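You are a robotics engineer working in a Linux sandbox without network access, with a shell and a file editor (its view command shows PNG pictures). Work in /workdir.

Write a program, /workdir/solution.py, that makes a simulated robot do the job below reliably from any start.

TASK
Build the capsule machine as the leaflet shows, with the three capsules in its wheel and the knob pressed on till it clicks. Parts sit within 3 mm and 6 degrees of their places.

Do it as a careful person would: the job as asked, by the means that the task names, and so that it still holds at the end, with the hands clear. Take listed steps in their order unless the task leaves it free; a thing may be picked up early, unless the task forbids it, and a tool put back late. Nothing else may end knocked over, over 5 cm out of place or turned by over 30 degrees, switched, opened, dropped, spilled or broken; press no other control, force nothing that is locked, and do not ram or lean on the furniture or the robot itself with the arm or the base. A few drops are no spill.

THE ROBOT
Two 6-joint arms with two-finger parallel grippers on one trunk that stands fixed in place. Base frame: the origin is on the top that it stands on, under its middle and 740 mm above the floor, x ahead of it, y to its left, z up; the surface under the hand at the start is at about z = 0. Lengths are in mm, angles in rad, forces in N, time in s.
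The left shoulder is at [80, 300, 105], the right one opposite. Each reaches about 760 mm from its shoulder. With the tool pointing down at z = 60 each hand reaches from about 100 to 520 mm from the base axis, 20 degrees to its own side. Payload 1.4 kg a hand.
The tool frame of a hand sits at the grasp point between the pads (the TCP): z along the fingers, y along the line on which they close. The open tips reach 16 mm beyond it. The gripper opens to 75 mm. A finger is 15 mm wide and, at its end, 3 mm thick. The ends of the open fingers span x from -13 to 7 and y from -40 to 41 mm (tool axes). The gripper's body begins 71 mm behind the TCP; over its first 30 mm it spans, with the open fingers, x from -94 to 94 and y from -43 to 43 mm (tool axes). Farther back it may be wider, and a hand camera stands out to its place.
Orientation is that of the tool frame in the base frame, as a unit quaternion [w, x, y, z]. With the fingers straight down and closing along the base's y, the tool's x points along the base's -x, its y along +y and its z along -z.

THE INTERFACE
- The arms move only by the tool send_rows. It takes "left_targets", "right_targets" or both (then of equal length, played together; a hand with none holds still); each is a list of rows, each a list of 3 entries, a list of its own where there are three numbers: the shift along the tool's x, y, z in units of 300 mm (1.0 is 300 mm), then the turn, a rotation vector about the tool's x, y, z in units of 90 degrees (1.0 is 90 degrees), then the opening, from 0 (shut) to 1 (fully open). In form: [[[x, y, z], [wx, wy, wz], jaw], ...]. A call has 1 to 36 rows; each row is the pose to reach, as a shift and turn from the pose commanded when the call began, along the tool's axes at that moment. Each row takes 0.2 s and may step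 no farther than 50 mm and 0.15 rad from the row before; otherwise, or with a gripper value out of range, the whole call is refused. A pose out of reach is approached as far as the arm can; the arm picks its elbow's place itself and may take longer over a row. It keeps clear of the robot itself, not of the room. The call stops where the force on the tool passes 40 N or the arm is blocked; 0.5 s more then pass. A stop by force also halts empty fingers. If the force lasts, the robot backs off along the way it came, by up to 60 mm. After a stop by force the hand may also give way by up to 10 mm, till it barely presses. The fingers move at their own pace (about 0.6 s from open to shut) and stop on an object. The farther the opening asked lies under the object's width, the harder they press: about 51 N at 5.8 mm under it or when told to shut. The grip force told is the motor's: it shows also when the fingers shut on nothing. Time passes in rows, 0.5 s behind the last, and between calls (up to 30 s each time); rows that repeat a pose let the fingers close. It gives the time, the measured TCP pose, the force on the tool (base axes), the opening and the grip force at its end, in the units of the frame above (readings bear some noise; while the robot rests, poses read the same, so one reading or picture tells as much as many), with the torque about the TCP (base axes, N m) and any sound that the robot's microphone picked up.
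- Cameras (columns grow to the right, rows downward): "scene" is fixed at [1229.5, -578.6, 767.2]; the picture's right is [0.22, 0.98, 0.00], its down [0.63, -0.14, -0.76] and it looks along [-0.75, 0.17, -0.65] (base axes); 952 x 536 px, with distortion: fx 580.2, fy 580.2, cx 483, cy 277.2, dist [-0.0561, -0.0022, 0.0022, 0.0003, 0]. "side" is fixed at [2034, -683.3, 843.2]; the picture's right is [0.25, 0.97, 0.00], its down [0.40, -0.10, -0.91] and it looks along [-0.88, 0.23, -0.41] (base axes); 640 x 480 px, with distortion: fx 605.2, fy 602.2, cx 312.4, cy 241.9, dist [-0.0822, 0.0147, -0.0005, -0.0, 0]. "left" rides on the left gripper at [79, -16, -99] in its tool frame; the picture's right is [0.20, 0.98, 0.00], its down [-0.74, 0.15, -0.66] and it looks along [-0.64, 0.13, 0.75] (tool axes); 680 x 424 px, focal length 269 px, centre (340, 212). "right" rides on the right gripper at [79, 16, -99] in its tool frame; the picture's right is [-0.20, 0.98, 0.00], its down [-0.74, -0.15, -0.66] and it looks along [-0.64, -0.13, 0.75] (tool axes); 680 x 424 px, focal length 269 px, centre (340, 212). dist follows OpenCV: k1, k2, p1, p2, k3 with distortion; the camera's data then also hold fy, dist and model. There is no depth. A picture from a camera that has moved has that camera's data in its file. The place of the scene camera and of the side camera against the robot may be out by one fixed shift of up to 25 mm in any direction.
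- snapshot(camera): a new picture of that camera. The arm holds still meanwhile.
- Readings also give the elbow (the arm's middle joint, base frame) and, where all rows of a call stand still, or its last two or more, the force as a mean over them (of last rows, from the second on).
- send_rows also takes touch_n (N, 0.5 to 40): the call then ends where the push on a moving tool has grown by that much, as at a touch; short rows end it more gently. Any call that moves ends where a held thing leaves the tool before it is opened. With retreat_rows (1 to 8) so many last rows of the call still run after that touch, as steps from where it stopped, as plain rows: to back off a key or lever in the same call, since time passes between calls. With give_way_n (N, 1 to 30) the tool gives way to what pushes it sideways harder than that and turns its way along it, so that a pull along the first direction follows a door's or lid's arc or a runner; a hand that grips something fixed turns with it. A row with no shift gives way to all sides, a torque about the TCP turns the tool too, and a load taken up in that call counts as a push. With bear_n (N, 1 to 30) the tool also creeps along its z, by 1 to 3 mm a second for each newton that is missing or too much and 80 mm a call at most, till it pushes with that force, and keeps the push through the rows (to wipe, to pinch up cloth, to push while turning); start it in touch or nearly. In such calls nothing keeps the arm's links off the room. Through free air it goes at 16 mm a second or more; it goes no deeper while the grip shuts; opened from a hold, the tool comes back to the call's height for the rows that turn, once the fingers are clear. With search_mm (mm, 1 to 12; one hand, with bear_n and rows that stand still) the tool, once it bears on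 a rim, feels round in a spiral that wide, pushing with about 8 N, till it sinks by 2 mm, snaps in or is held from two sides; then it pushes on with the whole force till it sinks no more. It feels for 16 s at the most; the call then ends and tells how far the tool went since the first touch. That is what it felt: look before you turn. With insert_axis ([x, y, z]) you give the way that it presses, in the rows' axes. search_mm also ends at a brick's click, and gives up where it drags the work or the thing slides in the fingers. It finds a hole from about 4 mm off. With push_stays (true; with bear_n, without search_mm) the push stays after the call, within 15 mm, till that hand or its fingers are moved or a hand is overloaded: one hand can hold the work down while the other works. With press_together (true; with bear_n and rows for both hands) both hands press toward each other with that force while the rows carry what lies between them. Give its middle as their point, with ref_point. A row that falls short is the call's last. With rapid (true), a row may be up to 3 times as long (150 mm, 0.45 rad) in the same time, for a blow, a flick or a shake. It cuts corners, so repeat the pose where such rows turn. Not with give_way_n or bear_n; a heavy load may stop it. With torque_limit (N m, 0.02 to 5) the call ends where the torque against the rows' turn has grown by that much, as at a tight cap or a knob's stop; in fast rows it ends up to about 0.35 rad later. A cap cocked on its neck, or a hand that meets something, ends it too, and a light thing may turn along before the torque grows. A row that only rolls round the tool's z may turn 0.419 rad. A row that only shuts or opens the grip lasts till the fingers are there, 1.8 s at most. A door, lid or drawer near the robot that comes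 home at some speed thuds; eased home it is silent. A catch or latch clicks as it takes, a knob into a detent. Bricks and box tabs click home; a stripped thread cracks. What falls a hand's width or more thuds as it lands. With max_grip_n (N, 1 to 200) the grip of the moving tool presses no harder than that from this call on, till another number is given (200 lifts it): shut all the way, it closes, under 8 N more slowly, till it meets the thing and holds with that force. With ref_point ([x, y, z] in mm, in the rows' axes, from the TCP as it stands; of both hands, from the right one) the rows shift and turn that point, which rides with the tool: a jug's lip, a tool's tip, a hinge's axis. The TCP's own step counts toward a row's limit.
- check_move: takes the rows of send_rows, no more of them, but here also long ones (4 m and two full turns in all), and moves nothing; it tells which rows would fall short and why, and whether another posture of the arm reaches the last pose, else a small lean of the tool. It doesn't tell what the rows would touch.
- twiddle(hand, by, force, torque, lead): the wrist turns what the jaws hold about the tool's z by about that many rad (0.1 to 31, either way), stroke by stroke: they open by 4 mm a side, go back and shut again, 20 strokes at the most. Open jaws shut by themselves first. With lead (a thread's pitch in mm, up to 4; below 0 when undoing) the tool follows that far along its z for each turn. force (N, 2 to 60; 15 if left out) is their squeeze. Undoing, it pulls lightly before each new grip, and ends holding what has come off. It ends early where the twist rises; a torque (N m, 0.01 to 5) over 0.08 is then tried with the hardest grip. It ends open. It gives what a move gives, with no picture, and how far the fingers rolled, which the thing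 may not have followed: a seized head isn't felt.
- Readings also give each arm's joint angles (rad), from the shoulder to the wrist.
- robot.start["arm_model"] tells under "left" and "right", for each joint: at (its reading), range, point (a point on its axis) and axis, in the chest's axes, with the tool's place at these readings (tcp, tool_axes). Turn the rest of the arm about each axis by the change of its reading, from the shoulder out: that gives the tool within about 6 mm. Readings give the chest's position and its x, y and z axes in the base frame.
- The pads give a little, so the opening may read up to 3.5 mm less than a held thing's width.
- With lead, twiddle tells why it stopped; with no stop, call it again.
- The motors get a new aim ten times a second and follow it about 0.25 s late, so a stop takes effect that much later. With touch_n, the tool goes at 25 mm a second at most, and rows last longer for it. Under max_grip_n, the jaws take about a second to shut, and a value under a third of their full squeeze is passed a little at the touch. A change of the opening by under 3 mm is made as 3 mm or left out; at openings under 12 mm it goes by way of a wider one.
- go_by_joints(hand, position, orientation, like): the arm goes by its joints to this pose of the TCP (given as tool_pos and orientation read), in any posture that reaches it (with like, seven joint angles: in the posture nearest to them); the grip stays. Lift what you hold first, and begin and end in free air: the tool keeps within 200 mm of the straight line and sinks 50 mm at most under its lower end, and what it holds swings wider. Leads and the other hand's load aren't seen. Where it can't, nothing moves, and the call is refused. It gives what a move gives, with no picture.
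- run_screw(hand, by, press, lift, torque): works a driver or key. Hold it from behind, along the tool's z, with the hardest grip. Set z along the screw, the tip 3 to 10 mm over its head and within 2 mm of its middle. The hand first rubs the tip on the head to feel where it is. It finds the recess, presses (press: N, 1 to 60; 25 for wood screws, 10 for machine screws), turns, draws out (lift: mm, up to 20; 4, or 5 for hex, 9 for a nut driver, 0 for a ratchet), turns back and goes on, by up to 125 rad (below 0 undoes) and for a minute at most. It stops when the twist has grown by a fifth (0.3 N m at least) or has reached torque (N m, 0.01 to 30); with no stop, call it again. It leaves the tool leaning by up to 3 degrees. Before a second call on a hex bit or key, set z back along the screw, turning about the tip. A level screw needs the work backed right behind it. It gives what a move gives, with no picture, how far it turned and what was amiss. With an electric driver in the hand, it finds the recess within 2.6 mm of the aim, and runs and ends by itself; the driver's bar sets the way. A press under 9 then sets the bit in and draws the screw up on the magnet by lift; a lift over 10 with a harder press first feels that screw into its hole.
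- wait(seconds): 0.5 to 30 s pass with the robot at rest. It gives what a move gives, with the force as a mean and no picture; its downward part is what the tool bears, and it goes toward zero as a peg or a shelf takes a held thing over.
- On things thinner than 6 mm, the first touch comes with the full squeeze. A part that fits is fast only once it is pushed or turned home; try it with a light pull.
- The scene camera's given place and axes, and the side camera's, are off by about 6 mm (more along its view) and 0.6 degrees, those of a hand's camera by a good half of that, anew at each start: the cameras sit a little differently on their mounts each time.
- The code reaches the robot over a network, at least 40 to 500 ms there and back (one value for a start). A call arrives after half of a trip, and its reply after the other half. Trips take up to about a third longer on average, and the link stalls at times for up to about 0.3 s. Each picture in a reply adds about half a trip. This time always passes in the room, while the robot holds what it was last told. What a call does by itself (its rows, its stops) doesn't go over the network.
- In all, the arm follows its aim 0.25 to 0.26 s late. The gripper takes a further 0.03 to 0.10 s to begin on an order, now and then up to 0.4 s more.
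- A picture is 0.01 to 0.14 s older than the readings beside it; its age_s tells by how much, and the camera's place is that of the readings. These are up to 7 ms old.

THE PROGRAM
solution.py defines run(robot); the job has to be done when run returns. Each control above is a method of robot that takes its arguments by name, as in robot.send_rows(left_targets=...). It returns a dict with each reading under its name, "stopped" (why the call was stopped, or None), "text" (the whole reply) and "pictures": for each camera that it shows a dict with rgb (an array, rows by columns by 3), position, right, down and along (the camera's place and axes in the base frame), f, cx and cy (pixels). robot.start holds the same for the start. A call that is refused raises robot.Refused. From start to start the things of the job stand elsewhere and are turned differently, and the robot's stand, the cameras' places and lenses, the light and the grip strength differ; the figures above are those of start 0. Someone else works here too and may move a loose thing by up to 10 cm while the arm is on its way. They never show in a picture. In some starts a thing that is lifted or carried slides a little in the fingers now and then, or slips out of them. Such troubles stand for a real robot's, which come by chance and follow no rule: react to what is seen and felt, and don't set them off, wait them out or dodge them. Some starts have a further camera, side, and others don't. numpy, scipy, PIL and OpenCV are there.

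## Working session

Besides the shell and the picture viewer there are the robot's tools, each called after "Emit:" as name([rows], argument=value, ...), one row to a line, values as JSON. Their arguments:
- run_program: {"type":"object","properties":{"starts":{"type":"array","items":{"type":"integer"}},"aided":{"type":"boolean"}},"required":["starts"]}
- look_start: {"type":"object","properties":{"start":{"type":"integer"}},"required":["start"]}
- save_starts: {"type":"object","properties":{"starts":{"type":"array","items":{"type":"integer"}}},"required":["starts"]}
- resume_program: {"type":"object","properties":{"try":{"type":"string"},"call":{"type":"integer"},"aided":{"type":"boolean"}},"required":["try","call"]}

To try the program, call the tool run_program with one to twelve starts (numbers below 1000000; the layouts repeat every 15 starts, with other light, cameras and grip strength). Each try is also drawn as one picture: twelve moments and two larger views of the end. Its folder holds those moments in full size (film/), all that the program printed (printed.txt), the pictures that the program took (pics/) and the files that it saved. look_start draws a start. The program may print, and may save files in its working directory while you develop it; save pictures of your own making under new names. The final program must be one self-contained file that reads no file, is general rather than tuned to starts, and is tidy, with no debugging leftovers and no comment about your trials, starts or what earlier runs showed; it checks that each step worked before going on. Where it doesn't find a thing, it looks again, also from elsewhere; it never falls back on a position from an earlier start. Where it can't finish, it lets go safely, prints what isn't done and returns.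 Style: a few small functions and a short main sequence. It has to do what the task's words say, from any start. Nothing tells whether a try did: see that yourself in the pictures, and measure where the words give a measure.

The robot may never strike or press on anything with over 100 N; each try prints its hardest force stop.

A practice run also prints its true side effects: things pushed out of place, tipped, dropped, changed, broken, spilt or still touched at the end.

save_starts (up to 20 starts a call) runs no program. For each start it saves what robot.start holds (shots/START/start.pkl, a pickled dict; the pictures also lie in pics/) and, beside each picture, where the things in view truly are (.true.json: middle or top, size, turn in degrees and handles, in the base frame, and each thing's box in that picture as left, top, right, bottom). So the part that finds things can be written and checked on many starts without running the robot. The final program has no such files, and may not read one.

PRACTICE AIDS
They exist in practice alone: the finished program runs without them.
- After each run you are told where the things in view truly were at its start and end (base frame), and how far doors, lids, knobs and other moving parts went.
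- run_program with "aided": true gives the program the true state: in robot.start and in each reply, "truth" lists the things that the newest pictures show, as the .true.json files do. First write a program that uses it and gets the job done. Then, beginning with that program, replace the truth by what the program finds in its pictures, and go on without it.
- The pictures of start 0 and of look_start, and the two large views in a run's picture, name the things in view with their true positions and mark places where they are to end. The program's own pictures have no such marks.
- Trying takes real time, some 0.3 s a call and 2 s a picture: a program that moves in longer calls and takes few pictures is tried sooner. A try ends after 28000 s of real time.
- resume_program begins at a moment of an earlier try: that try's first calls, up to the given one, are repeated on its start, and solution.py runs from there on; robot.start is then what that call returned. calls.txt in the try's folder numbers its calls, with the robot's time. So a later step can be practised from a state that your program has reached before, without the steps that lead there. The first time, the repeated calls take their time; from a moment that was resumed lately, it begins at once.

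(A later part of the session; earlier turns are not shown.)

View /workdir/tmp/leaf.png

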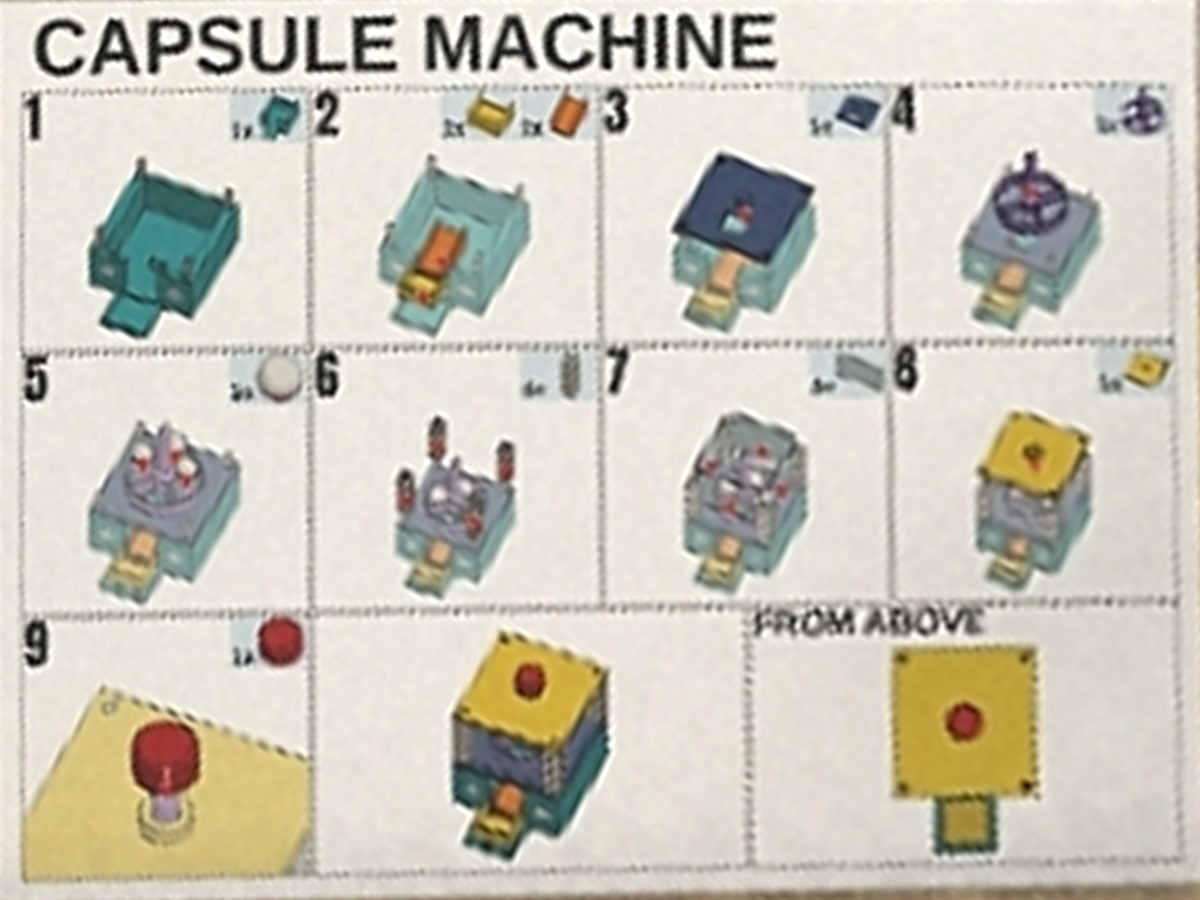

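```bash
cd /workdir; python3 -c "
import pickle,numpy as np
np.set_printoptions(precision=3,suppress=True,linewidth=150)
from scipy.spatial.transform import Rotation as Ro
for s in [0,1,2,13]:
  d=pickle.load(open(f'shots/{s}/start.pkl','rb'))
  for h in ['left','right']:
    m=d['arm_model'][h]
    P=np.array(m['point']);A=np.array(m['axis']);at=np.array(m['at']);T=np.array(m['tcp']);X=np.array(m['tool_axes'])
    # bring to zero config (with j5 at pi/2)
    tgt=np.array([0,0,0,0,0,np.pi/2,0])
    for j in range(7):
        if j==2: continue
        R=Ro.from_rotvec(A[j]/np.linalg.norm(A[j])*(tgt[j]-at[j])).as_matrix()
        P[j+1:]=(P[j+1:]-P[j])@R.T+P[j];A[j+1:]=A[j+1:]@R.T;T=(T-P[j])@R.T+P[j];X=X@R.T
    if s in(0,13): print(s,h,'\n',np.hstack([P,A]),T,'\n',X)
    p=d['pictures'][h]
    R=Ro.from_quat(d[h+'_orientation'],scalar_first=True).as_matrix()
    print(s,h,R.T@(p['position']-d[h+'_tool_pos']),R.T@p['right'],R.T@p['along'],p['f'],p['cx'],p['cy'],p.get('dist'))
"
python3 -c "
import pickle,cv2,numpy as np
o=[]
for s,c in [(0,(740,0,920,220)),(0,(300,10,480,230)),(7,(710,20,890,240)),(7,(350,40,530,260))]:
    d=pickle.load(open(f'shots/{s}/start.pkl','rb'))
    im=cv2.cvtColor(d['pictures']['scene']['rgb'],cv2.COLOR_RGB2BGR)[c[1]:c[3],c[0]:c[2]]
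    im=(255*(im/255.)**0.6).astype(np.uint8)
    o.append(cv2.resize(im,None,fx=2.5,fy=2.5,interpolation=cv2.INTER_CUBIC))
cv2.imwrite('tmp/a.png',np.hstack(o))
"
```

```text
0 left 
 [[ 60.    300.    -40.9     0.      0.     -1.   ]
 [ 80.001 299.957   0.      0.      1.      0.   ]
 [ 80.001 299.957   0.      0.      0.      0.   ]
 [ 80.01  299.94  264.039   0.      1.      0.   ]
 [ 20.033 299.936 509.021   0.      1.      0.   ]
 [-19.466 299.942 582.997  -1.      0.      0.   ]
 [ 20.062 299.985 618.234  -0.      0.     -1.   ]] [ 64.093 299.966 749.255] 
 [[ 1. -0. -0.]
 [ 0.  1.  0.]
 [ 0. -0.  1.]]
0 left [ 78.449 -15.878 -98.427] [0.204 0.979 0.003] [-0.644  0.132  0.754] 268.9 340.0 212.0 None
0 right 
 [[  60.    -300.     -40.9      0.       0.       1.   ]
 [  79.962 -300.003    0.       0.       1.       0.   ]
 [  79.962 -300.003    0.       0.       0.       0.   ]
 [  79.998 -299.963  263.972    0.       1.       0.   ]
 [  19.989 -299.918  508.965    0.       1.      -0.   ]
 [ -19.556 -299.97   582.942    1.      -0.      -0.   ]
 [  19.921 -299.957  618.217    0.      -0.       1.   ]] [  64.01  -299.893  749.198] 
 [[ 1.  0. -0.]
 [ 0.  1.  0.]
 [ 0. -0.  1.]]
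0 right [ 79.779  14.734 -99.076] [-0.202  0.979  0.001] [-0.644 -0.134  0.753] 268.9 340.0 212.0 None
1 left [ 78.485 -16.225 -98.621] [0.203 0.979 0.002] [-0.642  0.132  0.755] 268.9 340.0 212.0 None
1 right [ 79.953  14.682 -99.007] [-0.202  0.979  0.001] [-0.643 -0.133  0.754] 268.9 340.0 212.0 None
2 left [ 78.28  -15.925 -98.358] [0.2   0.98  0.001] [-0.644  0.131  0.754] 268.9 340.0 212.0 None
2 right [ 79.852  14.879 -98.947] [-0.205  0.979  0.001] [-0.643 -0.135  0.754] 268.9 340.0 212.0 None
13 left 
 [[ 60.    300.    -40.9     0.      0.     -1.   ]
 [ 80.001 300.002  -0.     -0.      1.      0.   ]
 [ 80.001 300.002  -0.      0.      0.      0.   ]
 [ 80.028 299.941 264.061  -0.      1.      0.   ]
 [ 20.117 299.984 509.015  -0.      1.     -0.   ]
 [-19.435 299.972 582.964  -1.     -0.      0.   ]
 [ 20.07  299.995 618.227  -0.     -0.     -1.   ]] [ 64.11  299.989 749.274] 
 [[ 1. -0. -0.]
 [ 0.  1.  0.]
 [ 0.  0.  1.]]
13 left [ 78.581 -15.826 -98.485] [0.204 0.979 0.001] [-0.643  0.133  0.754] 268.9 340.0 212.0 None
13 right 
 [[  60.    -300.     -40.9      0.       0.       1.   ]
 [  80.    -299.923   -0.      -0.       1.       0.   ]
 [  80.    -299.923   -0.       0.       0.       0.   ]
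 [  79.98  -299.957  264.081   -0.       1.       0.   ]
 [  20.002 -299.973  509.119   -0.       1.       0.   ]
 [ -19.494 -300.028  583.128    1.       0.       0.   ]
 [  20.006 -299.984  618.44    -0.      -0.       1.   ]] [  64.058 -300.026  749.468] 
 [[ 1.  0.  0.]
 [-0.  1.  0.]
 [-0. -0.  1.]]
13 right [ 79.661  14.926 -98.997] [-0.199  0.98   0.001] [-0.643 -0.132  0.754] 268.9 340.0 212.0 None
```

View /workdir/tmp/a.png

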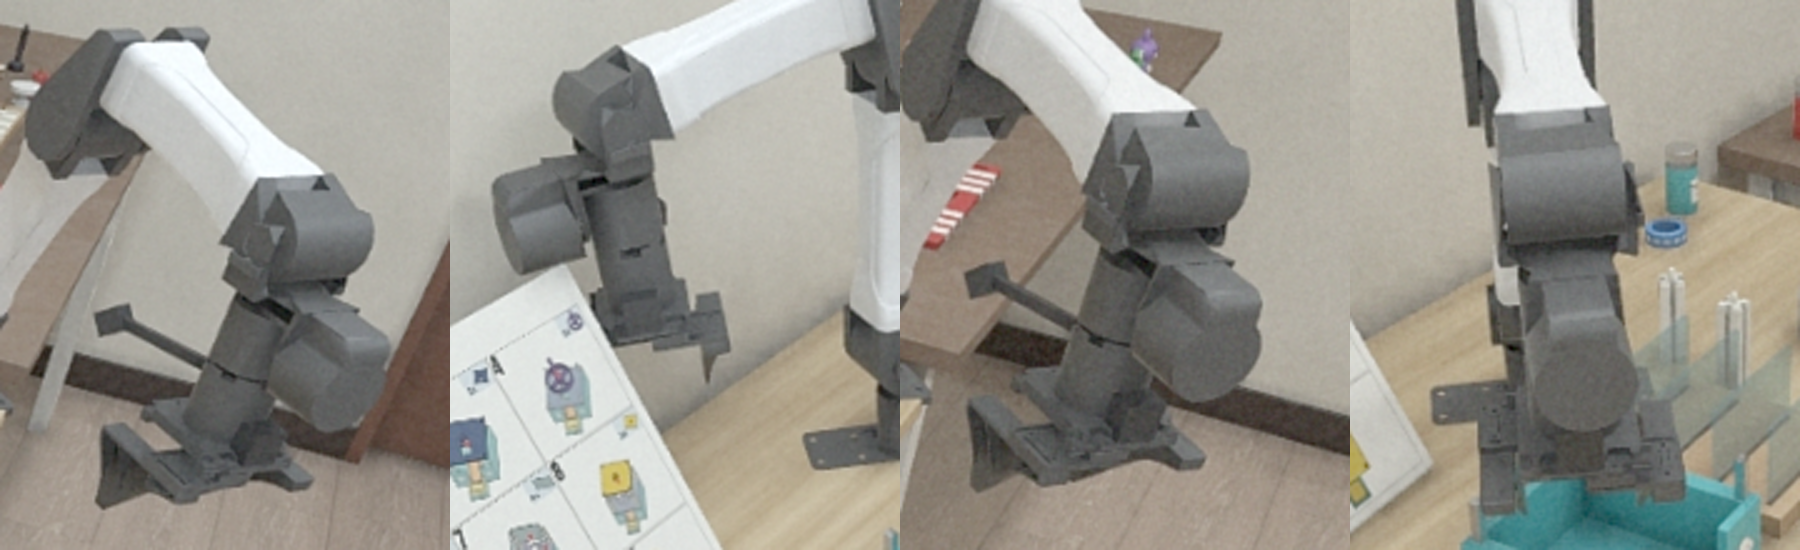

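```bash
mkdir -p /workdir/dev; cd /workdir/dev; cat > kin0.py <<'EOF'
import numpy as np
from scipy.spatial.transform import Rotation

np.set_printoptions(precision=2, suppress=True, linewidth=160)
def rx(a): c,s=np.cos(a),np.sin(a); return np.array([[1,0,0],[0,c,-s],[0,s,c]])
def ry(a): c,s=np.cos(a),np.sin(a); return np.array([[c,0,s],[0,1,0],[-s,0,c]])
def rz(a): c,s=np.cos(a),np.sin(a); return np.array([[c,-s,0],[s,c,0],[0,0,1]])
def pose(R=np.eye(3),p=(0,0,0)):
    T=np.eye(4);T[:3,:3]=R;T[:3,3]=p;return T
inv=np.linalg.inv
BASE={'right':np.array([60.,-300,105]),'left':np.array([60.,300,105])}
LO=np.array([-2.583,-1.536,0.035,-1.536,-1.536,-2.059]);HI=np.array([2.583,2.059,3.054,1.536,1.536,2.059])
FORE=np.hypot(60,245);BEND=np.arctan2(60,245)
def fk(q,hand='right'):
    a=q[1]+q[2]+q[3]
    R1=rz(q[0]);R=R1@ry(a)@rx(q[4])@rz(q[5])
    w=np.array([20.,0,0])+ry(q[1])@[0,0,264]+ry(q[1]+q[2])@[-60,0,245]+ry(a)@[0,0,74]
    return pose(R,BASE[hand]+R1@w+R@[44,0,166.2])
def ik(T,hand='right'):
    R=T[:3,:3];w=T[:3,3]-R@[44,0,166.2]-BASE[hand]
    q0=np.arctan2(w[1],w[0]);M=rz(-q0)@R
    b=-np.arcsin(M[1,2]);a=np.arctan2(M[0,2],M[2,2])%(2*np.pi);c=np.arctan2(M[1,0],M[1,1])
    r=np.hypot(w[0],w[1])-20-74*np.sin(a);z=w[2]-74*np.cos(a)
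    ce=(r*r+z*z-264**2-FORE**2)/(2*264*FORE)
    if abs(ce)>1: return None
    e=np.arccos(ce);q1=np.arctan2(r,z)-np.arctan2(FORE*np.sin(e),264+FORE*ce)
    q=np.array([q0,q1,e+BEND,a-q1-e-BEND,b,c])
    return q if (q>=LO).all() and (q<=HI).all() else None
def joints(r,hand):
    j=r[hand+'_joint angles'];s=1 if hand=='right' else -1
    return np.array([s*j[0],j[1],j[3],j[4],s*(j[5]-np.pi/2),s*j[6]])
def seven(q,hand):
    s=1 if hand=='right' else -1
    return [float(v) for v in (s*q[0],q[1],0,q[2],q[3],s*q[4]+np.pi/2,s*q[5])]
def measured(r,hand):
    return pose(Rotation.from_quat(r[hand+'_orientation'],scalar_first=True).as_matrix(),r[hand+'_tool_pos'])
def rotvec(R): return Rotation.from_matrix(R).as_rotvec()
def row(A,B,jaw):
    D=inv(A)@B
    return [(D[:3,3]/300).tolist(),(rotvec(D[:3,:3])/(np.pi/2)).tolist(),float(jaw)]
def gj(robot,hand,T):
    q=ik(T,hand)
    return robot.go_by_joints(hand=hand,position=T[:3,3].tolist(),orientation=Rotation.from_matrix(T[:3,:3]).as_quat(scalar_first=True).tolist(),like=seven(q,hand))
def tool(p,tilt=0,roll=0,side=0,hand='right'):
    h=np.arctan2(p[1]-BASE[hand][1],p[0]-60)
    return pose(rz(h)@ry(np.radians(180-tilt))@rx(np.radians(side))@rz(np.radians(roll)),p)
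EOF
cat > e1.py <<'EOF'
import pickle,time
def run(robot):
    r=robot.start
    print([m for m in dir(robot) if not m.startswith('_')])
    print(r['truth'] if 'truth' in r else None)
    print(fk(joints(r,'right')),measured(r,'right'),fk(joints(r,'left'),'left'),measured(r,'left'))
    c=robot.check_move(right_targets=[[[0,0,-0.1],[0,0,0],1],[[0,0,-0.9],[0,0,0],1]]);print(c)
    t=time.time()
    r=robot.send_rows(right_targets=[[[0,0,-0.1],[0,0,0],1]]*3);print(time.time()-t,r['text'],list(r),list(r['pictures']))
    log=[]
    def go(T,hand='right',cams=('right','scene')):
        if ik(T,hand) is None: print('no ik',T[:3,3]);return
        try: r=gj(robot,hand,T)
        except robot.Refused as e: print('refused',e);return
        M=measured(r,hand)
        print('go',hand,T[:3,3],'err',M[:3,3]-T[:3,3],np.degrees(rotvec(M[:3,:3]@T[:3,:3].T)),'dq',np.degrees(joints(r,hand)-ik(T,hand)),r[hand+'_ft_force'],r['clock'],r['stopped'])
        for c in cams:
            t=time.time();s=robot.snapshot(camera=c);log.append((T,hand,c,s))
        return r
    r=go(tool([300,-300,170],15));print(r['text'])
    print(log[-1][3]['text'])
    go(tool([330,-200,160],10))
    go(tool([330,-200,160],10,90))
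    go(tool([330,-200,160],10,-90))
    go(tool([400,-330,160],15))
    go(tool([400,-420,120],0))
    go(tool([480,-300,160],25))
    go(tool([520,-450,150],30))
    go(tool([420,-400,200],35,60))
    pickle.dump(log,open('log.pkl','wb'))
EOF
cat kin0.py e1.py > ../solution.py; python3 -c "
from kin0 import *
for a in [([300,-300,170],15),([330,-200,160],10),([330,-200,160],10,90),([330,-200,160],10,-90),([400,-330,160],15),([400,-420,120],0),([480,-300,160],25),([520,-450,150],30),([420,-400,200],35,60)]: print(ik(tool(*a)))"
```

```text
[ 0.   -0.18  1.8   1.26 -0.    0.  ]
[0.35 0.08 1.59 1.3  0.   0.  ]
[ 0.19 -0.08  1.78  1.27 -0.03  1.41]
[ 0.52 -0.08  1.78  1.27  0.03 -1.41]
[-0.09  0.2   1.45  1.23 -0.   -0.  ]
[-0.34  0.53  1.17  1.44  0.    0.  ]
[ 0.    0.35  1.29  1.07 -0.    0.  ]
[-0.32  0.53  1.09  1.   -0.    0.  ]
[-0.4  -0.05  1.7   0.89 -0.07  0.94]
```

Emit:
run_program(starts=[9], aided=true)

```text
start 9: the program ran to its end; ended at 18 s after 29 calls; force stops 0; side effects: none; picture: runs/003_start9/film.png
truly, at the start (base frame, mm): machine housing middle [308.0, -291.0, 54.0], turned 133.0 degrees; capsule ramp middle [329.0, 29.0, 20.0], turned 14.0 degrees; catch cup middle [455.0, -191.0, 14.0], turned -124.0 degrees; deck plate middle [456.0, -400.0, 14.0], turned 137.0 degrees; dosing wheel middle [666.0, -578.0, 59.0], turned 111.0 degrees; prize capsule middle [650.0, -411.0, 15.0], turned 9.0 degrees; prize capsule middle [727.0, -478.0, 15.0], turned -17.0 degrees; prize capsule middle [758.0, -414.0, 15.0], turned -176.0 degrees; grooved post middle [130.0, -20.0, 47.0], turned 104.0 degrees; window pane middle [263.0, -73.0, 52.0], turned 130.0 degrees; grooved post middle [170.0, 80.0, 47.0], turned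 129.0 degrees; window pane middle [224.0, -105.0, 52.0], turned 130.0 degrees; grooved post middle [17.0, -81.0, 47.0], turned 162.0 degrees; window pane middle [186.0, -137.0, 52.0], turned 130.0 degrees; grooved post middle [99.0, 34.0, 47.0], turned 136.0 degrees; window pane middle [148.0, -169.0, 52.0], turned 130.0 degrees
truly, at the end (base frame, mm): machine housing middle [308.0, -291.0, 54.0], turned 133.0 degrees; capsule ramp middle [329.0, 29.0, 20.0], turned 14.0 degrees; catch cup middle [455.0, -191.0, 14.0], turned -124.0 degrees; deck plate middle [456.0, -400.0, 14.0], turned 137.0 degrees; dosing wheel middle [666.0, -578.0, 59.0], turned 111.0 degrees; prize capsule middle [650.0, -411.0, 15.0], turned 9.0 degrees; prize capsule middle [727.0, -478.0, 15.0], turned -17.0 degrees; prize capsule middle [758.0, -414.0, 15.0], turned -176.0 degrees; grooved post middle [130.0, -20.0, 47.0], turned 104.0 degrees; window pane middle [263.0, -73.0, 52.0], turned 130.0 degrees; grooved post middle [170.0, 80.0, 47.0], turned 129.0 degrees; window pane middle [224.0, -105.0, 52.0], turned 130.0 degrees; grooved post middle [17.0, -81.0, 47.0], turned 162.0 degrees; window pane middle [186.0, -137.0, 52.0], turned 130.0 degrees; grooved post middle [99.0, 34.0, 47.0], turned 136.0 degrees; window pane middle [148.0, -169.0, 52.0], turned 130.0 degrees
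[0.0, 1.0, 0.0], [0.0, 0.0, 1.0]] ['stopped', 'text', 'clock', 'left_tool_pos', 'left_orientation', 'left_ft_force', 'left_wrist_torque', 'left_opening', 'left_finger_force', 'left_joint angles', 'left_elbow', 'right_tool_pos', 'right_orientation', 'right_ft_force', 'right_wrist_torque', 'right_opening', 'right_finger_force', 'right_joint angles', 'right_elbow', 'right hand out of reach, approached as far as the arm can', "right joints allow a turn about the tool's z of", 'chest position', 'chest axes', 'truth', 'pictures'] []
go right [ 300. -300.  170.] err [-6.9  2.5  3.6] [ 0.63  1.33 -0.38] dq [ 0.11 -0.14 -0.83  2.24 -0.5   0.69] [0.1, 0.6, 0.6] 2.4 None
clock: 2.4
left_tool_pos: [396.8, 294.4, 116.5]
left_orientation: [-0.007, -0.003, 1.0, -0.005]
left_ft_force: [-0.3, 0.6, 0.2]
left_wrist_torque: [0.0, -0.02, -0.01]
left_opening: 75.1
left_finger_force: 0.0
left_joint angles: [0.01, 0.44, 0.0, 1.323, 1.393, 1.56, 0.016]
left_elbow: [192.0, 298.9, 344.1]
right_tool_pos: [293.1, -297.5, 173.6]
right_orientation: [0.119, 0.004, 0.993, 0.005]
right_ft_force: [0.1, 0.6, 0.6]
right_wrist_torque: [-0.02, 0.06, 0.02]
right_opening: 75.1
right_finger_force: 0.1
right_joint angles: [0.002, -0.182, 0.0, 1.782, 1.302, 1.562, 0.012]
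right_elbow: [32.1, -300.1, 364.9]
chest position: [0.1, -0.0, 105.2]
chest axes: [[1.0, -0.0001, 0.0], [0.0001, 1.0, 0.0], [0.0, 0.0, 1.0]]
taken
go right [ 330. -200.  160.] err [-1.9 -0.4 -2.2] [ 0.17 -0.    0.28] dq [-0.1  -0.54  1.05 -0.52 -0.27 -0.29] [-2.5, -0.1, -2.1] 4.0 None
go right [ 330. -200.  160.] err [-2.6 -1.7 -0.8] [-1.65  0.15  4.62] dq [ 0.43  0.68 -0.75  0.67  0.99 -4.3 ] [2.7, 1.1, 1.3] 5.9 None
go right [ 330. -200.  160.] err [-3.9 -0.1 -0.8] [ 1.08  1.1  -3.97] dq [-0.17  0.34 -0.58  0.67 -0.74  4.01] [1.9, 0.7, 1.0] 8.4 None
go right [ 400. -330.  160.] err [-6.1 -6.  -0.2] [-2.02  0.73  3.96] dq [-0.06 -0.77  1.    0.3   0.99 -4.41] [-2.9, 0.1, -1.7] 10.4 None
go right [ 400. -420.  120.] err [ 1.4 -3.5 -5.3] [-0.47 -0.73 -0.01] dq [-0.38 -0.38  1.69 -2.14  0.18 -0.17] [-3.8, 1.2, -2.4] 12.1 None
go right [ 480. -300.  160.] err [-4.5  5.7  0.4] [-0.05  1.57  1.28] dq [ 0.69  0.73 -1.45  2.42 -0.27 -0.57] [2.4, 0.0, 3.3] 13.7 None
go right [ 520. -450.  150.] err [-11.3  -4.1  -2.8] [ 0.05  1.47 -0.82] dq [-0.73 -1.03  1.66  0.8   0.41 -0.17] [-4.6, 1.1, -2.3] 15.4 None
go right [ 420. -400.  200.] err [-5.7 -1.4  3.4] [-2.87  1.08  2.72] dq [ 0.28 -0.3  -1.04  1.65  1.11 -3.8 ] [0.6, 0.4, 1.5] 17.2 None
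```

```bash
cd /workdir/runs/003_start9; ls . pics; head -c 6000 printed.txt | cut -c1-1200 | grep -v "^\[{'name" | head -70; cat calls.txt | head -8 | cut -c1-300
```

```text
.:
calls.txt
film
film.png
log.pkl
pics
printed.txt
solution.py

pics:
000_left.json
000_left.png
000_right.json
000_right.png
000_scene.json
000_scene.png
000_side.json
000_side.png
004_right.json
004_right.png
005_scene.json
005_scene.png
007_right.json
007_right.png
008_scene.json
008_scene.png
010_right.json
010_right.png
011_scene.json
011_scene.png
013_right.json
013_right.png
014_scene.json
014_scene.png
016_right.json
016_right.png
017_scene.json
017_scene.png
019_right.json
019_right.png
020_scene.json
020_scene.png
022_right.json
022_right.png
023_scene.json
023_scene.png
025_right.json
025_right.png
026_scene.json
026_scene.png
028_right.json
028_right.png
029_scene.json
029_scene.png
['Refused', 'start']
[[  -1.      0.01   -0.02  398.08]
 [   0.01    1.      0.01 -294.38]
 [   0.02    0.01   -1.    123.3 ]
 [   0.      0.      0.      1.  ]] [[  -1.      0.01   -0.02  398.1 ]
 [   0.01    1.      0.01 -294.5 ]
 [   0.02    0.01   -1.    123.4 ]
 [   0.      0.      0.      1.  ]] [[ -1.    -0.01  -0.01 396.91]
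 [ -0.01   1.    -0.01 294.47]
 [  0.01  -0.01  -1.   116.43]
 [  0.     0.     0.     1.  ]] [[ -1.    -0.01  -0.01 396.8 ]
 [ -0.01   1.    -0.01 294.7 ]
 [  0.01  -0.01  -1.   116.5 ]
 [  0.     0.     0.     1.  ]]
{'stopped': None, 'text': 'right hand would fall short: row 1, 2 (row 1: joint 4 at its end (1 is at the shoulder); short by 5.0 mm and 0.0 rad; no clear posture reaches the last pose from here)', 'right hand would fall short': 'row 1, 2 (row 1: joint 4 at its end (1 is at the shoulder); short by 5.0 mm and 0.0 rad; no clear posture reaches the last pose from here)', 'truth': [{'name': 'machine housing', 'centre': [308.0, -291.0, 54.0], 'size': [158.0, 218.0, 108.0], 'yaw': 133.0, 'tilt': 0, 'foot_top_z': [0.0, 108.0]}, {'name': 'capsule ramp', 'centre': [329.0, 29.0, 20.0], 'size': [44.0, 68.0, 40.0], 'yaw': 14.0, 'tilt': 0, 'foot_top_z': [0.0, 40.0]}, {'name': 'catch cup', 'centre': [455.0, -191.0, 14.0], 'size': [54.0, 48.0, 28.0], 'yaw': -124.0, 'tilt': 0, 'foot_top_z': [0.0, 28.0]}, {'name': 'deck plate', 'centre': [456.0, -400.0, 14.0], 'size': [158.0, 158.0, 28.0], 'yaw': 137.0, 'tilt': 0, 'foot_top_z': [0.0, 28.0]}, {'name': 'dosing wheel', 'centre': [666.0, -578.0, 59.0], 'size': [111.0, 111.0, 118.0], 'yaw': 111.0, 'tilt': 0, 'foot_top_z': [0.0, 118.0]}, {'name': 'prize capsule', 'centre': [650.0, -411.0, 15.0], 'size': [32.0, 32.0, 30.0], 'yaw': 9.0, 'tilt': 0, 'foot_top
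0.44336986541748047 clock: 1.1
left_tool_pos: [396.8, 294.5, 116.5]
left_orientation: [-0.007, -0.003, 1.0, -0.005]
left_ft_force: [0.3, -0.4, 0.6]
left_wrist_torque: [-0.02, 0.0, 0.01]
left_opening: 75.1
left_finger_force: 0.0
left_joint angles: [0.01, 0.44, 0.0, 1.323, 1.393, 1.56, 0.016]
left_elbow: [192.0, 298.9, 344.1]
right_tool_pos: [403.2, -294.8, 149.4]
right_orientation: [0.009, 0.003, 1.0, 0.006]
right_ft_force: [-2.5, 0.0, -1.1]
right_wrist_torque: [0.01, -0.03, 0.01]
right_opening: 75.1
right_finger_force: 0.1
right_joint angles: [0.009, 0.452, 0.0, 1.169, 1.504, 1.559, 0.014]
right_
1 0.2 s check_move
2 1.1 s send_rows
3 2.4 s go_by_joints
4 2.5 s snapshot
5 2.8 s snapshot
6 4.0 s go_by_joints
7 4.2 s snapshot
8 4.5 s snapshot
```

```bash
cd /workdir; cat > dev/mont.py <<'EOF'
import sys,cv2,numpy as np,os
def mont(ims,cols,out,scale=1,labels=None):
    h=max(i.shape[0] for i in ims);w=max(i.shape[1] for i in ims)
    rows=(len(ims)+cols-1)//cols
    M=np.zeros((rows*h,cols*w,3),np.uint8)
    for k,i in enumerate(ims):
        i=i.copy()
        if labels: cv2.putText(i,str(labels[k]),(4,16),0,0.55,(0,0,255),2)
        M[k//cols*h:k//cols*h+i.shape[0],k%cols*w:k%cols*w+i.shape[1]]=i
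    if scale!=1: M=cv2.resize(M,None,fx=scale,fy=scale,interpolation=cv2.INTER_AREA if scale<1 else cv2.INTER_CUBIC)
    cv2.imwrite(out,M)
if __name__=='__main__':
    cols=int(sys.argv[1]);sc=float(sys.argv[2]);fs=sys.argv[3:]
    mont([cv2.imread(f) for f in fs],cols,'/workdir/tmp/a.png',sc,[os.path.basename(f)[:-4] for f in fs])
EOF
python3 dev/mont.py 3 0.95 runs/003_start9/pics/0{04,07,10,13,16,19,22,25,28}_right.png; python3 -c "
import pickle
L=pickle.load(open('runs/003_start9/log.pkl','rb'));print(L[0][3].keys())"; sed -n 30,42p runs/003_start9/printed.txt | cut -c1-300
```

```text
dict_keys(['stopped', 'text', 'taken', 'truth', 'pictures'])
right_opening: 75.1
right_finger_force: 0.1
right_joint angles: [0.009, 0.452, 0.0, 1.169, 1.504, 1.559, 0.014]
right_elbow: [195.2, -298.7, 343.1]
right hand out of reach, approached as far as the arm can: row 1 (row 1: joint 4 at its end (1 is at the shoulder); short by 4.0 mm and 0.0 rad)
right joints allow a turn about the tool's z of: [2.094, -2.094]
chest position: [0.1, -0.0, 105.2]
chest axes: [[1.0, 0.0, 0.0], [0.0, 1.0, 0.0], [0.0, 0.0, 1.0]] ['stopped', 'text', 'clock', 'left_tool_pos', 'left_orientation', 'left_ft_force', 'left_wrist_torque', 'left_opening', 'left_finger_force', 'left_joint angles', 'left_elbow', 'right_tool_pos', 'right_orientation', 'right_ft_force', 'ri
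go right [ 300. -300.  170.] err [-6.9  2.5  3.6] [ 0.63  1.33 -0.38] dq [ 0.11 -0.14 -0.83  2.24 -0.5   0.69] [0.1, 0.6, 0.6] 2.4 None
clock: 2.4
left_tool_pos: [396.8, 294.4, 116.5]
left_orientation: [-0.007, -0.003, 1.0, -0.005]
left_ft_force: [-0.3, 0.6, 0.2]
```

View /workdir/tmp/a.png

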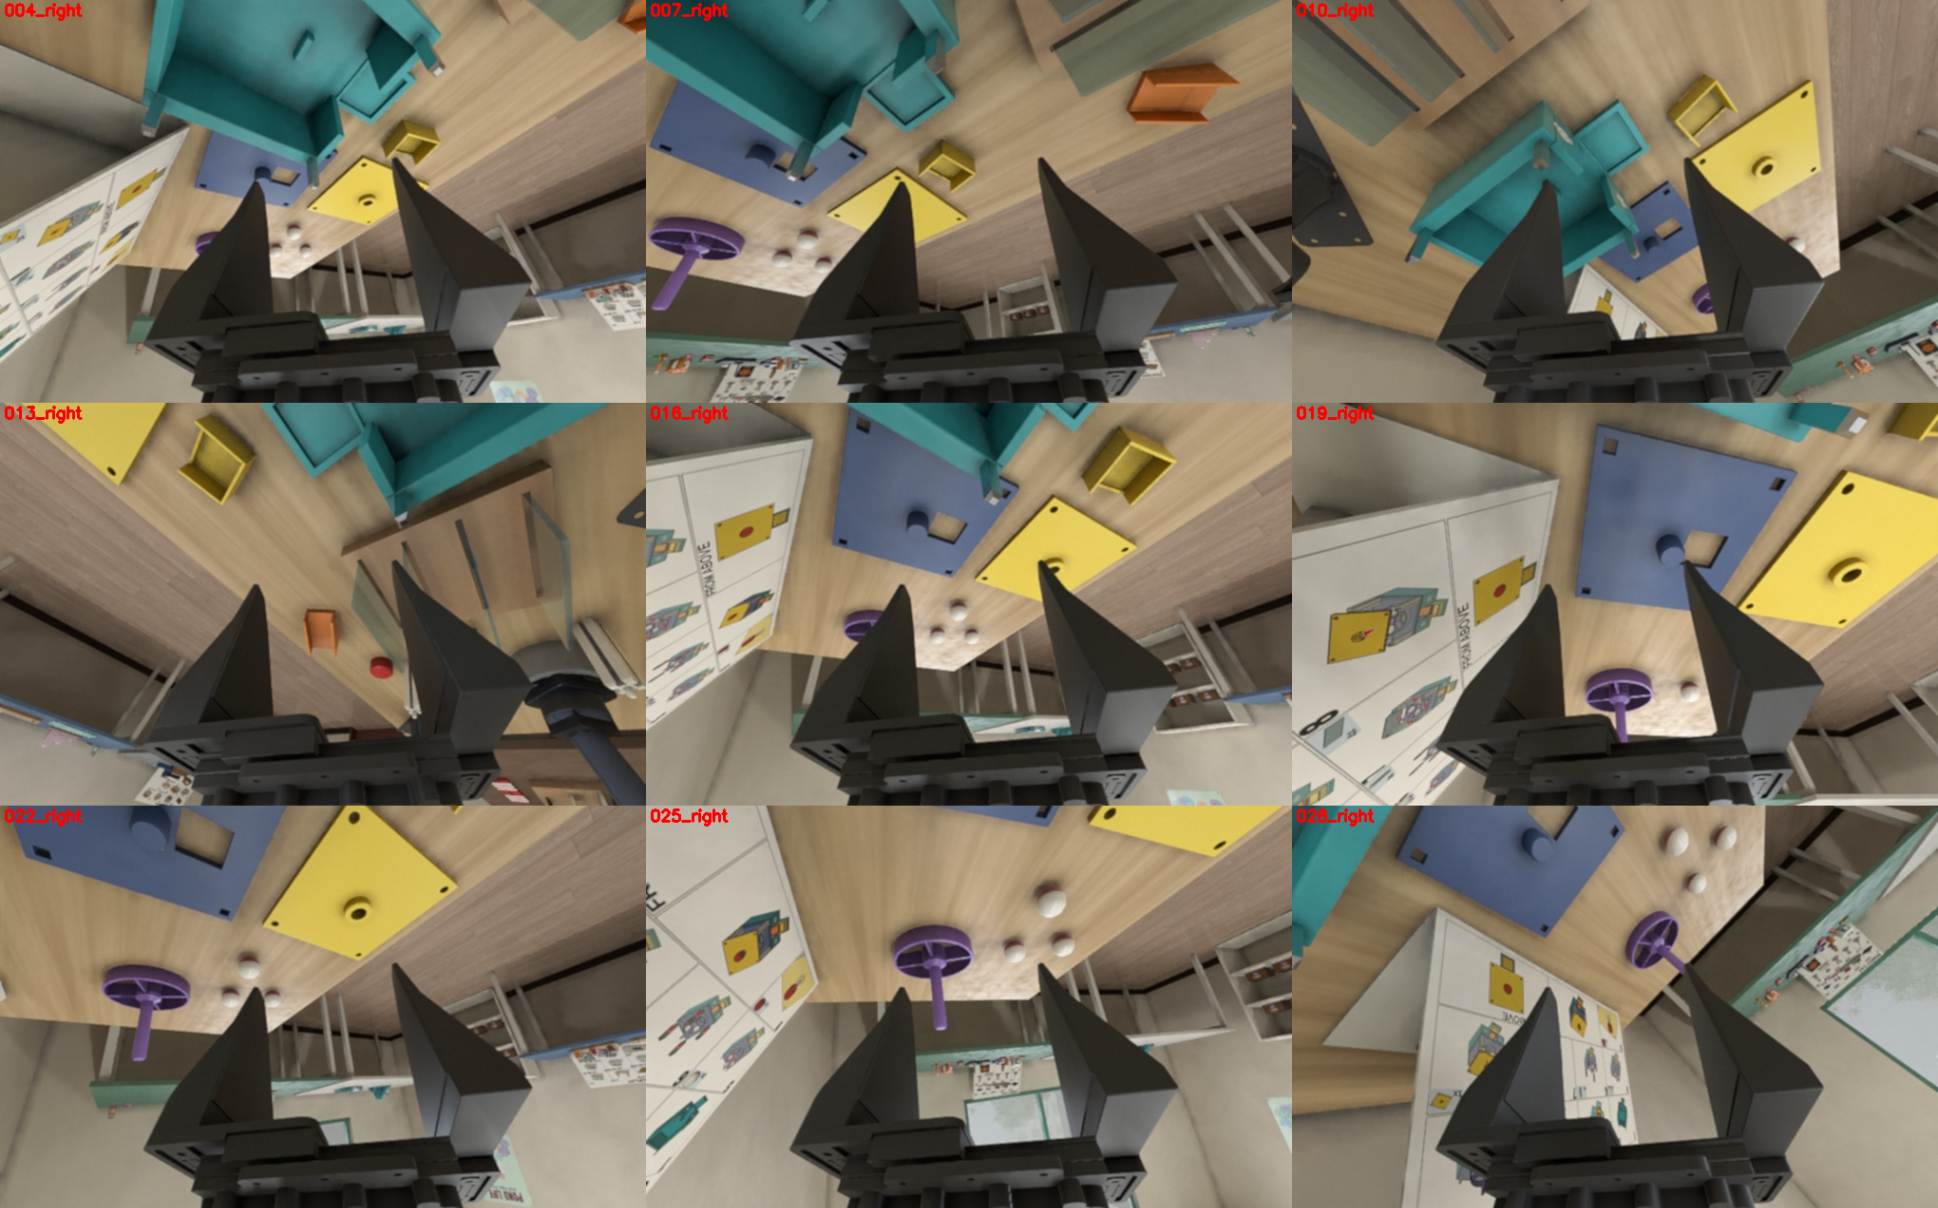

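```bash
cd /workdir/dev; cat > view0.py <<'EOF'
def fkv(Q,hand='right'):
    def R_(ax,a):
        c,s=np.cos(a),np.sin(a);M=np.zeros((len(a),3,3));i,j=[(1,2),(2,0),(0,1)][ax]
        M[:,ax,ax]=1;M[:,i,i]=c;M[:,j,j]=c;M[:,j,i]=s;M[:,i,j]=-s;return M
    a=Q[:,1]+Q[:,2]+Q[:,3];R1=R_(2,Q[:,0]);Ra=R1@R_(1,a);R=Ra@R_(0,Q[:,4])@R_(2,Q[:,5])
    el=BASE[hand]+R1@[20.,0,0]+R1@R_(1,Q[:,1])@[0,0,264.]
    wr=el+R1@R_(1,Q[:,1]+Q[:,2])@[-60.,0,245]
    w=wr+Ra@[0,0,74.]
    return R,w+R@[44,0,166.2],el,wr,w,Ra
CAMP={'right':np.array([79.8,14.8,-99]),'left':np.array([78.5,-15.9,-98.5])}
def camR(hand):
    s=1 if hand=='right' else -1
    r=np.array([-.202*s,.979,.001]);a=np.array([-.643,-.133*s,.754]);a/=np.linalg.norm(a);r-=a*(r@a);r/=np.linalg.norm(r)
    return np.array([r,np.cross(a,r),a]).T
HP=np.array([[0,y,z] for y in(-40,40) for z in (14,-10,-35)]+[[x,y,-62] for x in(5,-45,-90) for y in(-55,0,55)]+[[80,15,-99],[80,-15,-99],[20,0,-115],[-44,0,-110]],float)
def clear(Q,hand,boxes):
    R,p,el,wr,w,Ra=fkv(Q,hand)
    P=np.concatenate([p[:,None]+HP@R.transpose(0,2,1),np.stack([el,wr,(el+wr)/2,w,w+Ra@[-75.,0,0]],1)],1)
    rad=np.r_[np.full(len(HP),10.),40,40,35,35,38]
    d=(P[...,2]-rad).min(1)
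    for T,h in boxes:
        L=np.abs((P-T[:3,3])@T[:3,:3])-h
        d=np.minimum(d,(np.linalg.norm(np.maximum(L,0),axis=2)-rad).min(1))
    return d
def findview(hand,target,eye,boxes,margin=20,pix=(340,105),seed=0):
    rng=np.random.default_rng(seed)
    Q=rng.uniform(LO+.08,HI-.08,(60000,6))
    for it in range(14):
        R,p,*_=fkv(Q,hand);c=p+R@CAMP[hand];v=np.einsum('nij,ni->nj',R@camR(hand),target-c)
        u=v[:,:2]/np.maximum(v[:,2:],1)*269+[340,212]
        cost=np.linalg.norm(c-eye,axis=1)+np.minimum(np.hypot((u[:,0]-pix[0])*.3,u[:,1]-pix[1]),1000)*.5+10*np.abs(Q[:,4])
        k=np.argsort(cost)[:3000];Q=Q[k];cost=cost[k]+20*np.maximum(0,margin-clear(Q,hand,boxes))
        k=np.argsort(cost)[:100];Q=Q[k]
        best=Q[0],cost[k[0]]
        Q=np.clip(np.vstack([Q,np.repeat(Q,60,0)+rng.normal(0,.25*.75**it,(6000,6))]),LO+.08,HI-.08)
        Q[:,2]=np.maximum(Q[:,2],.35)
    return best
def tboxes(truth):
    B=[(pose(rz(np.radians(t['yaw'])),t['centre']),np.array(t['size'])/2) for t in truth]
    B.append((pose(p=(-60,0,400)),np.array([50,50,400.])))
    B.append((pose(rz(np.radians(-45)),(330,-640,120)),np.array([190,70,120.])))
    return B
def path(q0,q1,hand,boxes,margin=12,seed=0):
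    def ok(a,b): return clear(np.linspace(a,b,40)[2:-1],hand,boxes).min()>margin
    if ok(q0,q1): return [q1]
    rng=np.random.default_rng(seed)
    for s in np.linspace(.1,1,3000):
        m=np.clip((q0+q1)/2+rng.normal(0,s,6),LO+.1,HI-.1);m[2]=max(m[2],.4)
        if ok(q0,m) and ok(m,q1): return [m,q1]
def runq(robot,hand,q0,qs,jaw=1):
    r=None
    for q1 in qs:
        n=int(np.ceil(max(np.abs(q1-q0).sum()/.13,2)))
        Ts=[fk(q,hand) for q in np.linspace(q0,q1,n+1)]
        while max(np.linalg.norm(a[:3,3]-b[:3,3]) for a,b in zip(Ts,Ts[1:]))>45:
            n+=2;Ts=[fk(q,hand) for q in np.linspace(q0,q1,n+1)]
        for i in range(0,n,36):
            r=robot.send_rows(**{hand+'_targets':[row(Ts[i],T,jaw) for T in Ts[i+1:i+37]]})
            if r['stopped']: print('STOP',r['stopped'])
        q0=q1
    return r
EOF
cat > e2.py <<'EOF'
import pickle,time
def run(robot):
    r=robot.start;tr=r['truth'];B=tboxes(tr);log=[];Q={}
    for h in('right','left'):
        T=tool([340,-300 if h=='right' else 300,175],20,hand=h);r=gj(robot,h,T);Q[h]=ik(T,h)
    def goq(hand,q,jaw=1):
        p=path(Q[hand],q,hand,B)
        if p is None: print('nopath');return None
        r=runq(robot,hand,Q[hand],p,jaw);Q[hand]=q
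        print(hand,'dq',np.degrees(joints(r,hand)-q),r[hand+'_ft_force'],r[hand+'_wrist_torque']);return r
    def view(hand,name,target,off,jaw=1):
        target=np.array(target,float);q,c=findview(hand,target,target+off,B)
        r=goq(hand,q,jaw)
        if r is None: return
        s=robot.snapshot(camera=hand);log.append((name,hand,q,r,s['pictures'][hand]));print(len(log)-1,name,off,round(c))
    get=lambda n:[t for t in tr if t['name']==n]
    H=get('machine housing')[0];Rh=rz(np.radians(H['yaw']));c=np.array(H['centre'])
    for off,t in [((0,0,230),(0,30,-30)),((0,-170,160),(0,0,-30)),((100,-130,170),(0,0,-30)),((-120,-100,180),(0,0,-30)),((120,80,180),(0,0,-30)),((0,-60,190),(0,-40,-50)),((60,-20,170),(0,-40,-50))]:
        view('right','housing',c+Rh@t,Rh@off)
    for n,offs in [('catch cup',[(0,0,130),(-80,0,110),(-30,80,100),(-30,-80,100)]),('deck plate',[(0,0,200),(-60,60,170)]),('dosing wheel',[(-100,50,130),(-130,80,40)])]:
        for off in offs: view('right',n,get(n)[0]['centre'],np.array(off))
    view('right','lid',[630,-270,5],np.array([-90,0,170]))
    view('right','caps',[650,-411,15],np.array([-110,40,50]))
    for off in [(-20,20,160),(60,-120,100),(120,-20,90)]: view('right','pane',[205,-121,50],np.array(off))
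    goq('right',ik(tool([340,-300,175],20)))
    for off in [(0,0,130),(-60,60,90),(80,40,80),(0,110,50)]: view('left','ramp',get('capsule ramp')[0]['centre'],np.array(off))
    for off in [(0,10,130),(0,80,100),(70,50,90),(40,120,20)]: view('left','post',[170,80,60],np.array(off))
    view('left','knob',[250,85,10],np.array([0,80,90]))
    for roll,jaw in((0,1),(90,1),(-90,1),(-90,0),(0,0)):
        T=tool([400,-80,150],20,roll);goq('right',ik(T),jaw)
        view('left','gripper',T[:3,3]+T[:3,:3]@[-30,0,-70],np.array([-20,210,-30]))
        s=robot.snapshot(camera='scene');log.append(('scene','scene',None,log[-1][3],s['pictures']['scene']))
    pickle.dump(log,open('log.pkl','wb'))
EOF
cat kin0.py view0.py e2.py > ../solution.py
```

```text
(no output)
```

Emit:
run_program(starts=[9], aided=true)

```text
start 9: the program ran to its end; ended at 286 s after 101 calls; force stops 0; side effects: none; picture: runs/004_start9/film.png
truly, at the start (base frame, mm): machine housing middle [308.0, -291.0, 54.0], turned 133.0 degrees; capsule ramp middle [329.0, 29.0, 20.0], turned 14.0 degrees; catch cup middle [455.0, -191.0, 14.0], turned -124.0 degrees; deck plate middle [456.0, -400.0, 14.0], turned 137.0 degrees; dosing wheel middle [666.0, -578.0, 59.0], turned 111.0 degrees; prize capsule middle [650.0, -411.0, 15.0], turned 9.0 degrees; prize capsule middle [727.0, -478.0, 15.0], turned -17.0 degrees; prize capsule middle [758.0, -414.0, 15.0], turned -176.0 degrees; grooved post middle [130.0, -20.0, 47.0], turned 104.0 degrees; window pane middle [263.0, -73.0, 52.0], turned 130.0 degrees; grooved post middle [170.0, 80.0, 47.0], turned 129.0 degrees; window pane middle [224.0, -105.0, 52.0], turned 130.0 degrees; grooved post middle [17.0, -81.0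, 47.0], turned 162.0 degrees; window pane middle [186.0, -137.0, 52.0], turned 130.0 degrees; grooved post middle [99.0, 34.0, 47.0], turned 136.0 degrees; window pane middle [148.0, -169.0, 52.0], turned 130.0 degrees
truly, at the end (base frame, mm): machine housing middle [308.0, -291.0, 54.0], turned 133.0 degrees; capsule ramp middle [329.0, 29.0, 20.0], turned 14.0 degrees; catch cup middle [455.0, -191.0, 14.0], turned -124.0 degrees; deck plate middle [456.0, -400.0, 14.0], turned 137.0 degrees; dosing wheel middle [666.0, -578.0, 59.0], turned 111.0 degrees; prize capsule middle [650.0, -411.0, 15.0], turned 9.0 degrees; prize capsule middle [727.0, -478.0, 15.0], turned -17.0 degrees; prize capsule middle [758.0, -414.0, 15.0], turned -176.0 degrees; grooved post middle [130.0, -20.0, 47.0], turned 104.0 degrees; window pane middle [263.0, -73.0, 52.0], turned 130.0 degrees; grooved post middle [170.0, 80.0, 47.0], turned 129.0 degrees; window pane middle [224.0, -105.0, 52.0], turned 130.0 degrees; grooved post middle [17.0, -81.0, 47.0], turned 162.0 degrees; window pane middle [186.0, -137.0, 52.0], turned 130.0 degrees; grooved post middle [99.0, 34.0, 47.0], turned 136.0 degrees; window pane middle [148.0, -169.0, 52.0], turned 130.0 degrees
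7]
15 lid [-90   0 170] 5
right dq [ 0.31  1.77 -0.32  1.29 -0.81  0.66] [5.4, -1.7, 0.0] [0.08, 0.03, 0.01]
16 caps [-110   40   50] 3
right dq [-0.26  1.15 -0.62 -0.8  -0.68 -0.87] [1.8, 1.7, 0.8] [0.06, 0.01, 0.03]
17 pane [-20  20 160] 33
right dq [-0.29  0.53 -0.85 -0.12  1.28  1.38] [1.4, 0.3, 0.4] [-0.05, -0.04, -0.01]
18 pane [  60 -120  100] 29
right dq [-0.42 -0.29 -0.24  1.37  1.09  0.29] [1.5, -0.9, 0.4] [-0.08, -0.05, -0.04]
19 pane [120 -20  90] 66
right dq [ 0.17 -0.42  0.69 -0.76 -0.79 -0.92] [-1.4, -0.1, -2.5] [0.02, -0.03, 0.05]
left dq [ 0.25 -1.01  1.08  0.31 -0.91  1.39] [-3.1, 1.9, 0.3] [0.03, -0.03, -0.03]
20 ramp [  0   0 130] 22
left dq [ 0.29  1.5  -0.8   0.92 -0.68 -1.3 ] [2.9, -1.2, 0.4] [0.04, 0.06, 0.03]
21 ramp [-60  60  90] 13
left dq [-0.35 -1.09  0.44 -0.4  -0.92 -0.98] [-3.8, 2.7, -1.7] [0.03, -0.04, 0.01]
22 ramp [80 40 80] 29
left dq [-0.15  0.93 -0.68  1.44 -0.2   0.71] [2.6, -1.8, -0.2] [0.0, -0.03, 0.0]
23 ramp [  0 110  50] 11
left dq [-0.36 -1.22  1.28 -1.37 -0.84  0.91] [-2.0, 3.2, -0.7] [-0.01, -0.04, -0.01]
24 post [  0  10 130] 3
left dq [ 0.08  0.75 -0.63  1.06  0.53 -1.1 ] [1.5, -1.6, 1.5] [0.03, 0.03, -0.01]
25 post [  0  80 100] 2
left dq [-0.32  0.57  1.05 -0.64 -1.18 -1.63] [-0.8, -0.3, -1.0] [-0.03, -0.05, 0.06]
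26 post [70 50 90] 5
left dq [-0.15  0.57 -0.91  1.16 -0.57  1.11] [-0.4, -0.1, 1.7] [0.08, -0.03, 0.03]
27 post [ 40 120  20] 11
left dq [ 0.35 -0.86  1.13  1.12  1.5   1.23] [-1.7, 2.5, -1.5] [0.05, 0.04, -0.04]
28 knob [ 0 80 90] 27
right dq [-0.19 -0.81  0.94  0.94 -0.62 -0.4 ] [-3.0, -2.4, -2.2] [-0.08, 0.03, 0.03]
left dq [-0.32 -0.69 -0.77  1.79 -0.88 -1.06] [-1.1, -1.0, 2.1] [0.01, 0.06, 0.03]
29 gripper [-20 210 -30] 5
right dq [ 0.31  1.53 -1.08  0.92  0.75 -1.75] [4.1, 1.5, 1.3] [-0.02, -0.02, 0.04]
left dq [ 0.55 -0.69  1.7  -1.26 -1.33  0.5 ] [-2.9, 5.3, 0.1] [-0.09, -0.09, -0.01]
31 gripper [-20 210 -30] 4
right dq [-4.41  0.44 -0.79 -3.49  5.23  3.53] [11.4, -9.2, 2.3] [0.87, 1.18, -0.03]
left dq [-0.39  0.44 -1.11  0.79  0.52 -0.79] [1.3, -2.1, 0.4] [-0.03, 0.06, -0.04]
33 gripper [-20 210 -30] 4
right dq [-0.12  0.44 -0.79 -0.8   0.76  0.43] [1.6, 0.9, 0.6] [0.04, -0.05, -0.03]
left dq [-0.39  0.39 -0.94  0.79  0.52 -0.79] [2.3, -2.1, -0.7] [-0.01, 0.0, -0.05]
35 gripper [-20 210 -30] 4
right dq [ 0.27 -1.27  1.45 -1.13  0.7  -1.6 ] [-3.6, -2.3, -1.7] [-0.02, -0.04, 0.03]
left dq [-0.26 -0.98  1.24  1.15 -0.7  -1.  ] [-2.6, 1.5, 0.8] [0.03, 0.05, 0.01]
37 gripper [-20 210 -30] 5
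```

```bash
cd /workdir; cat > dev/showlog.py <<'EOF'
import sys,pickle,cv2,numpy as np
from mont import mont
L=pickle.load(open(sys.argv[1],'rb'));cols=int(sys.argv[2]);sc=float(sys.argv[3]);hh=int(sys.argv[4]);ks=[int(a) for a in sys.argv[5:]]
mont([(255*(L[k][4]['rgb'][:hh,:,::-1]/255.)**.8).astype(np.uint8) for k in ks],cols,'/workdir/tmp/a.png',sc,ks)
EOF
python3 dev/showlog.py runs/004_start9/log.pkl 2 1.4 300 0 1 2 3 4 5 6 11
```

```text
(no output)
```

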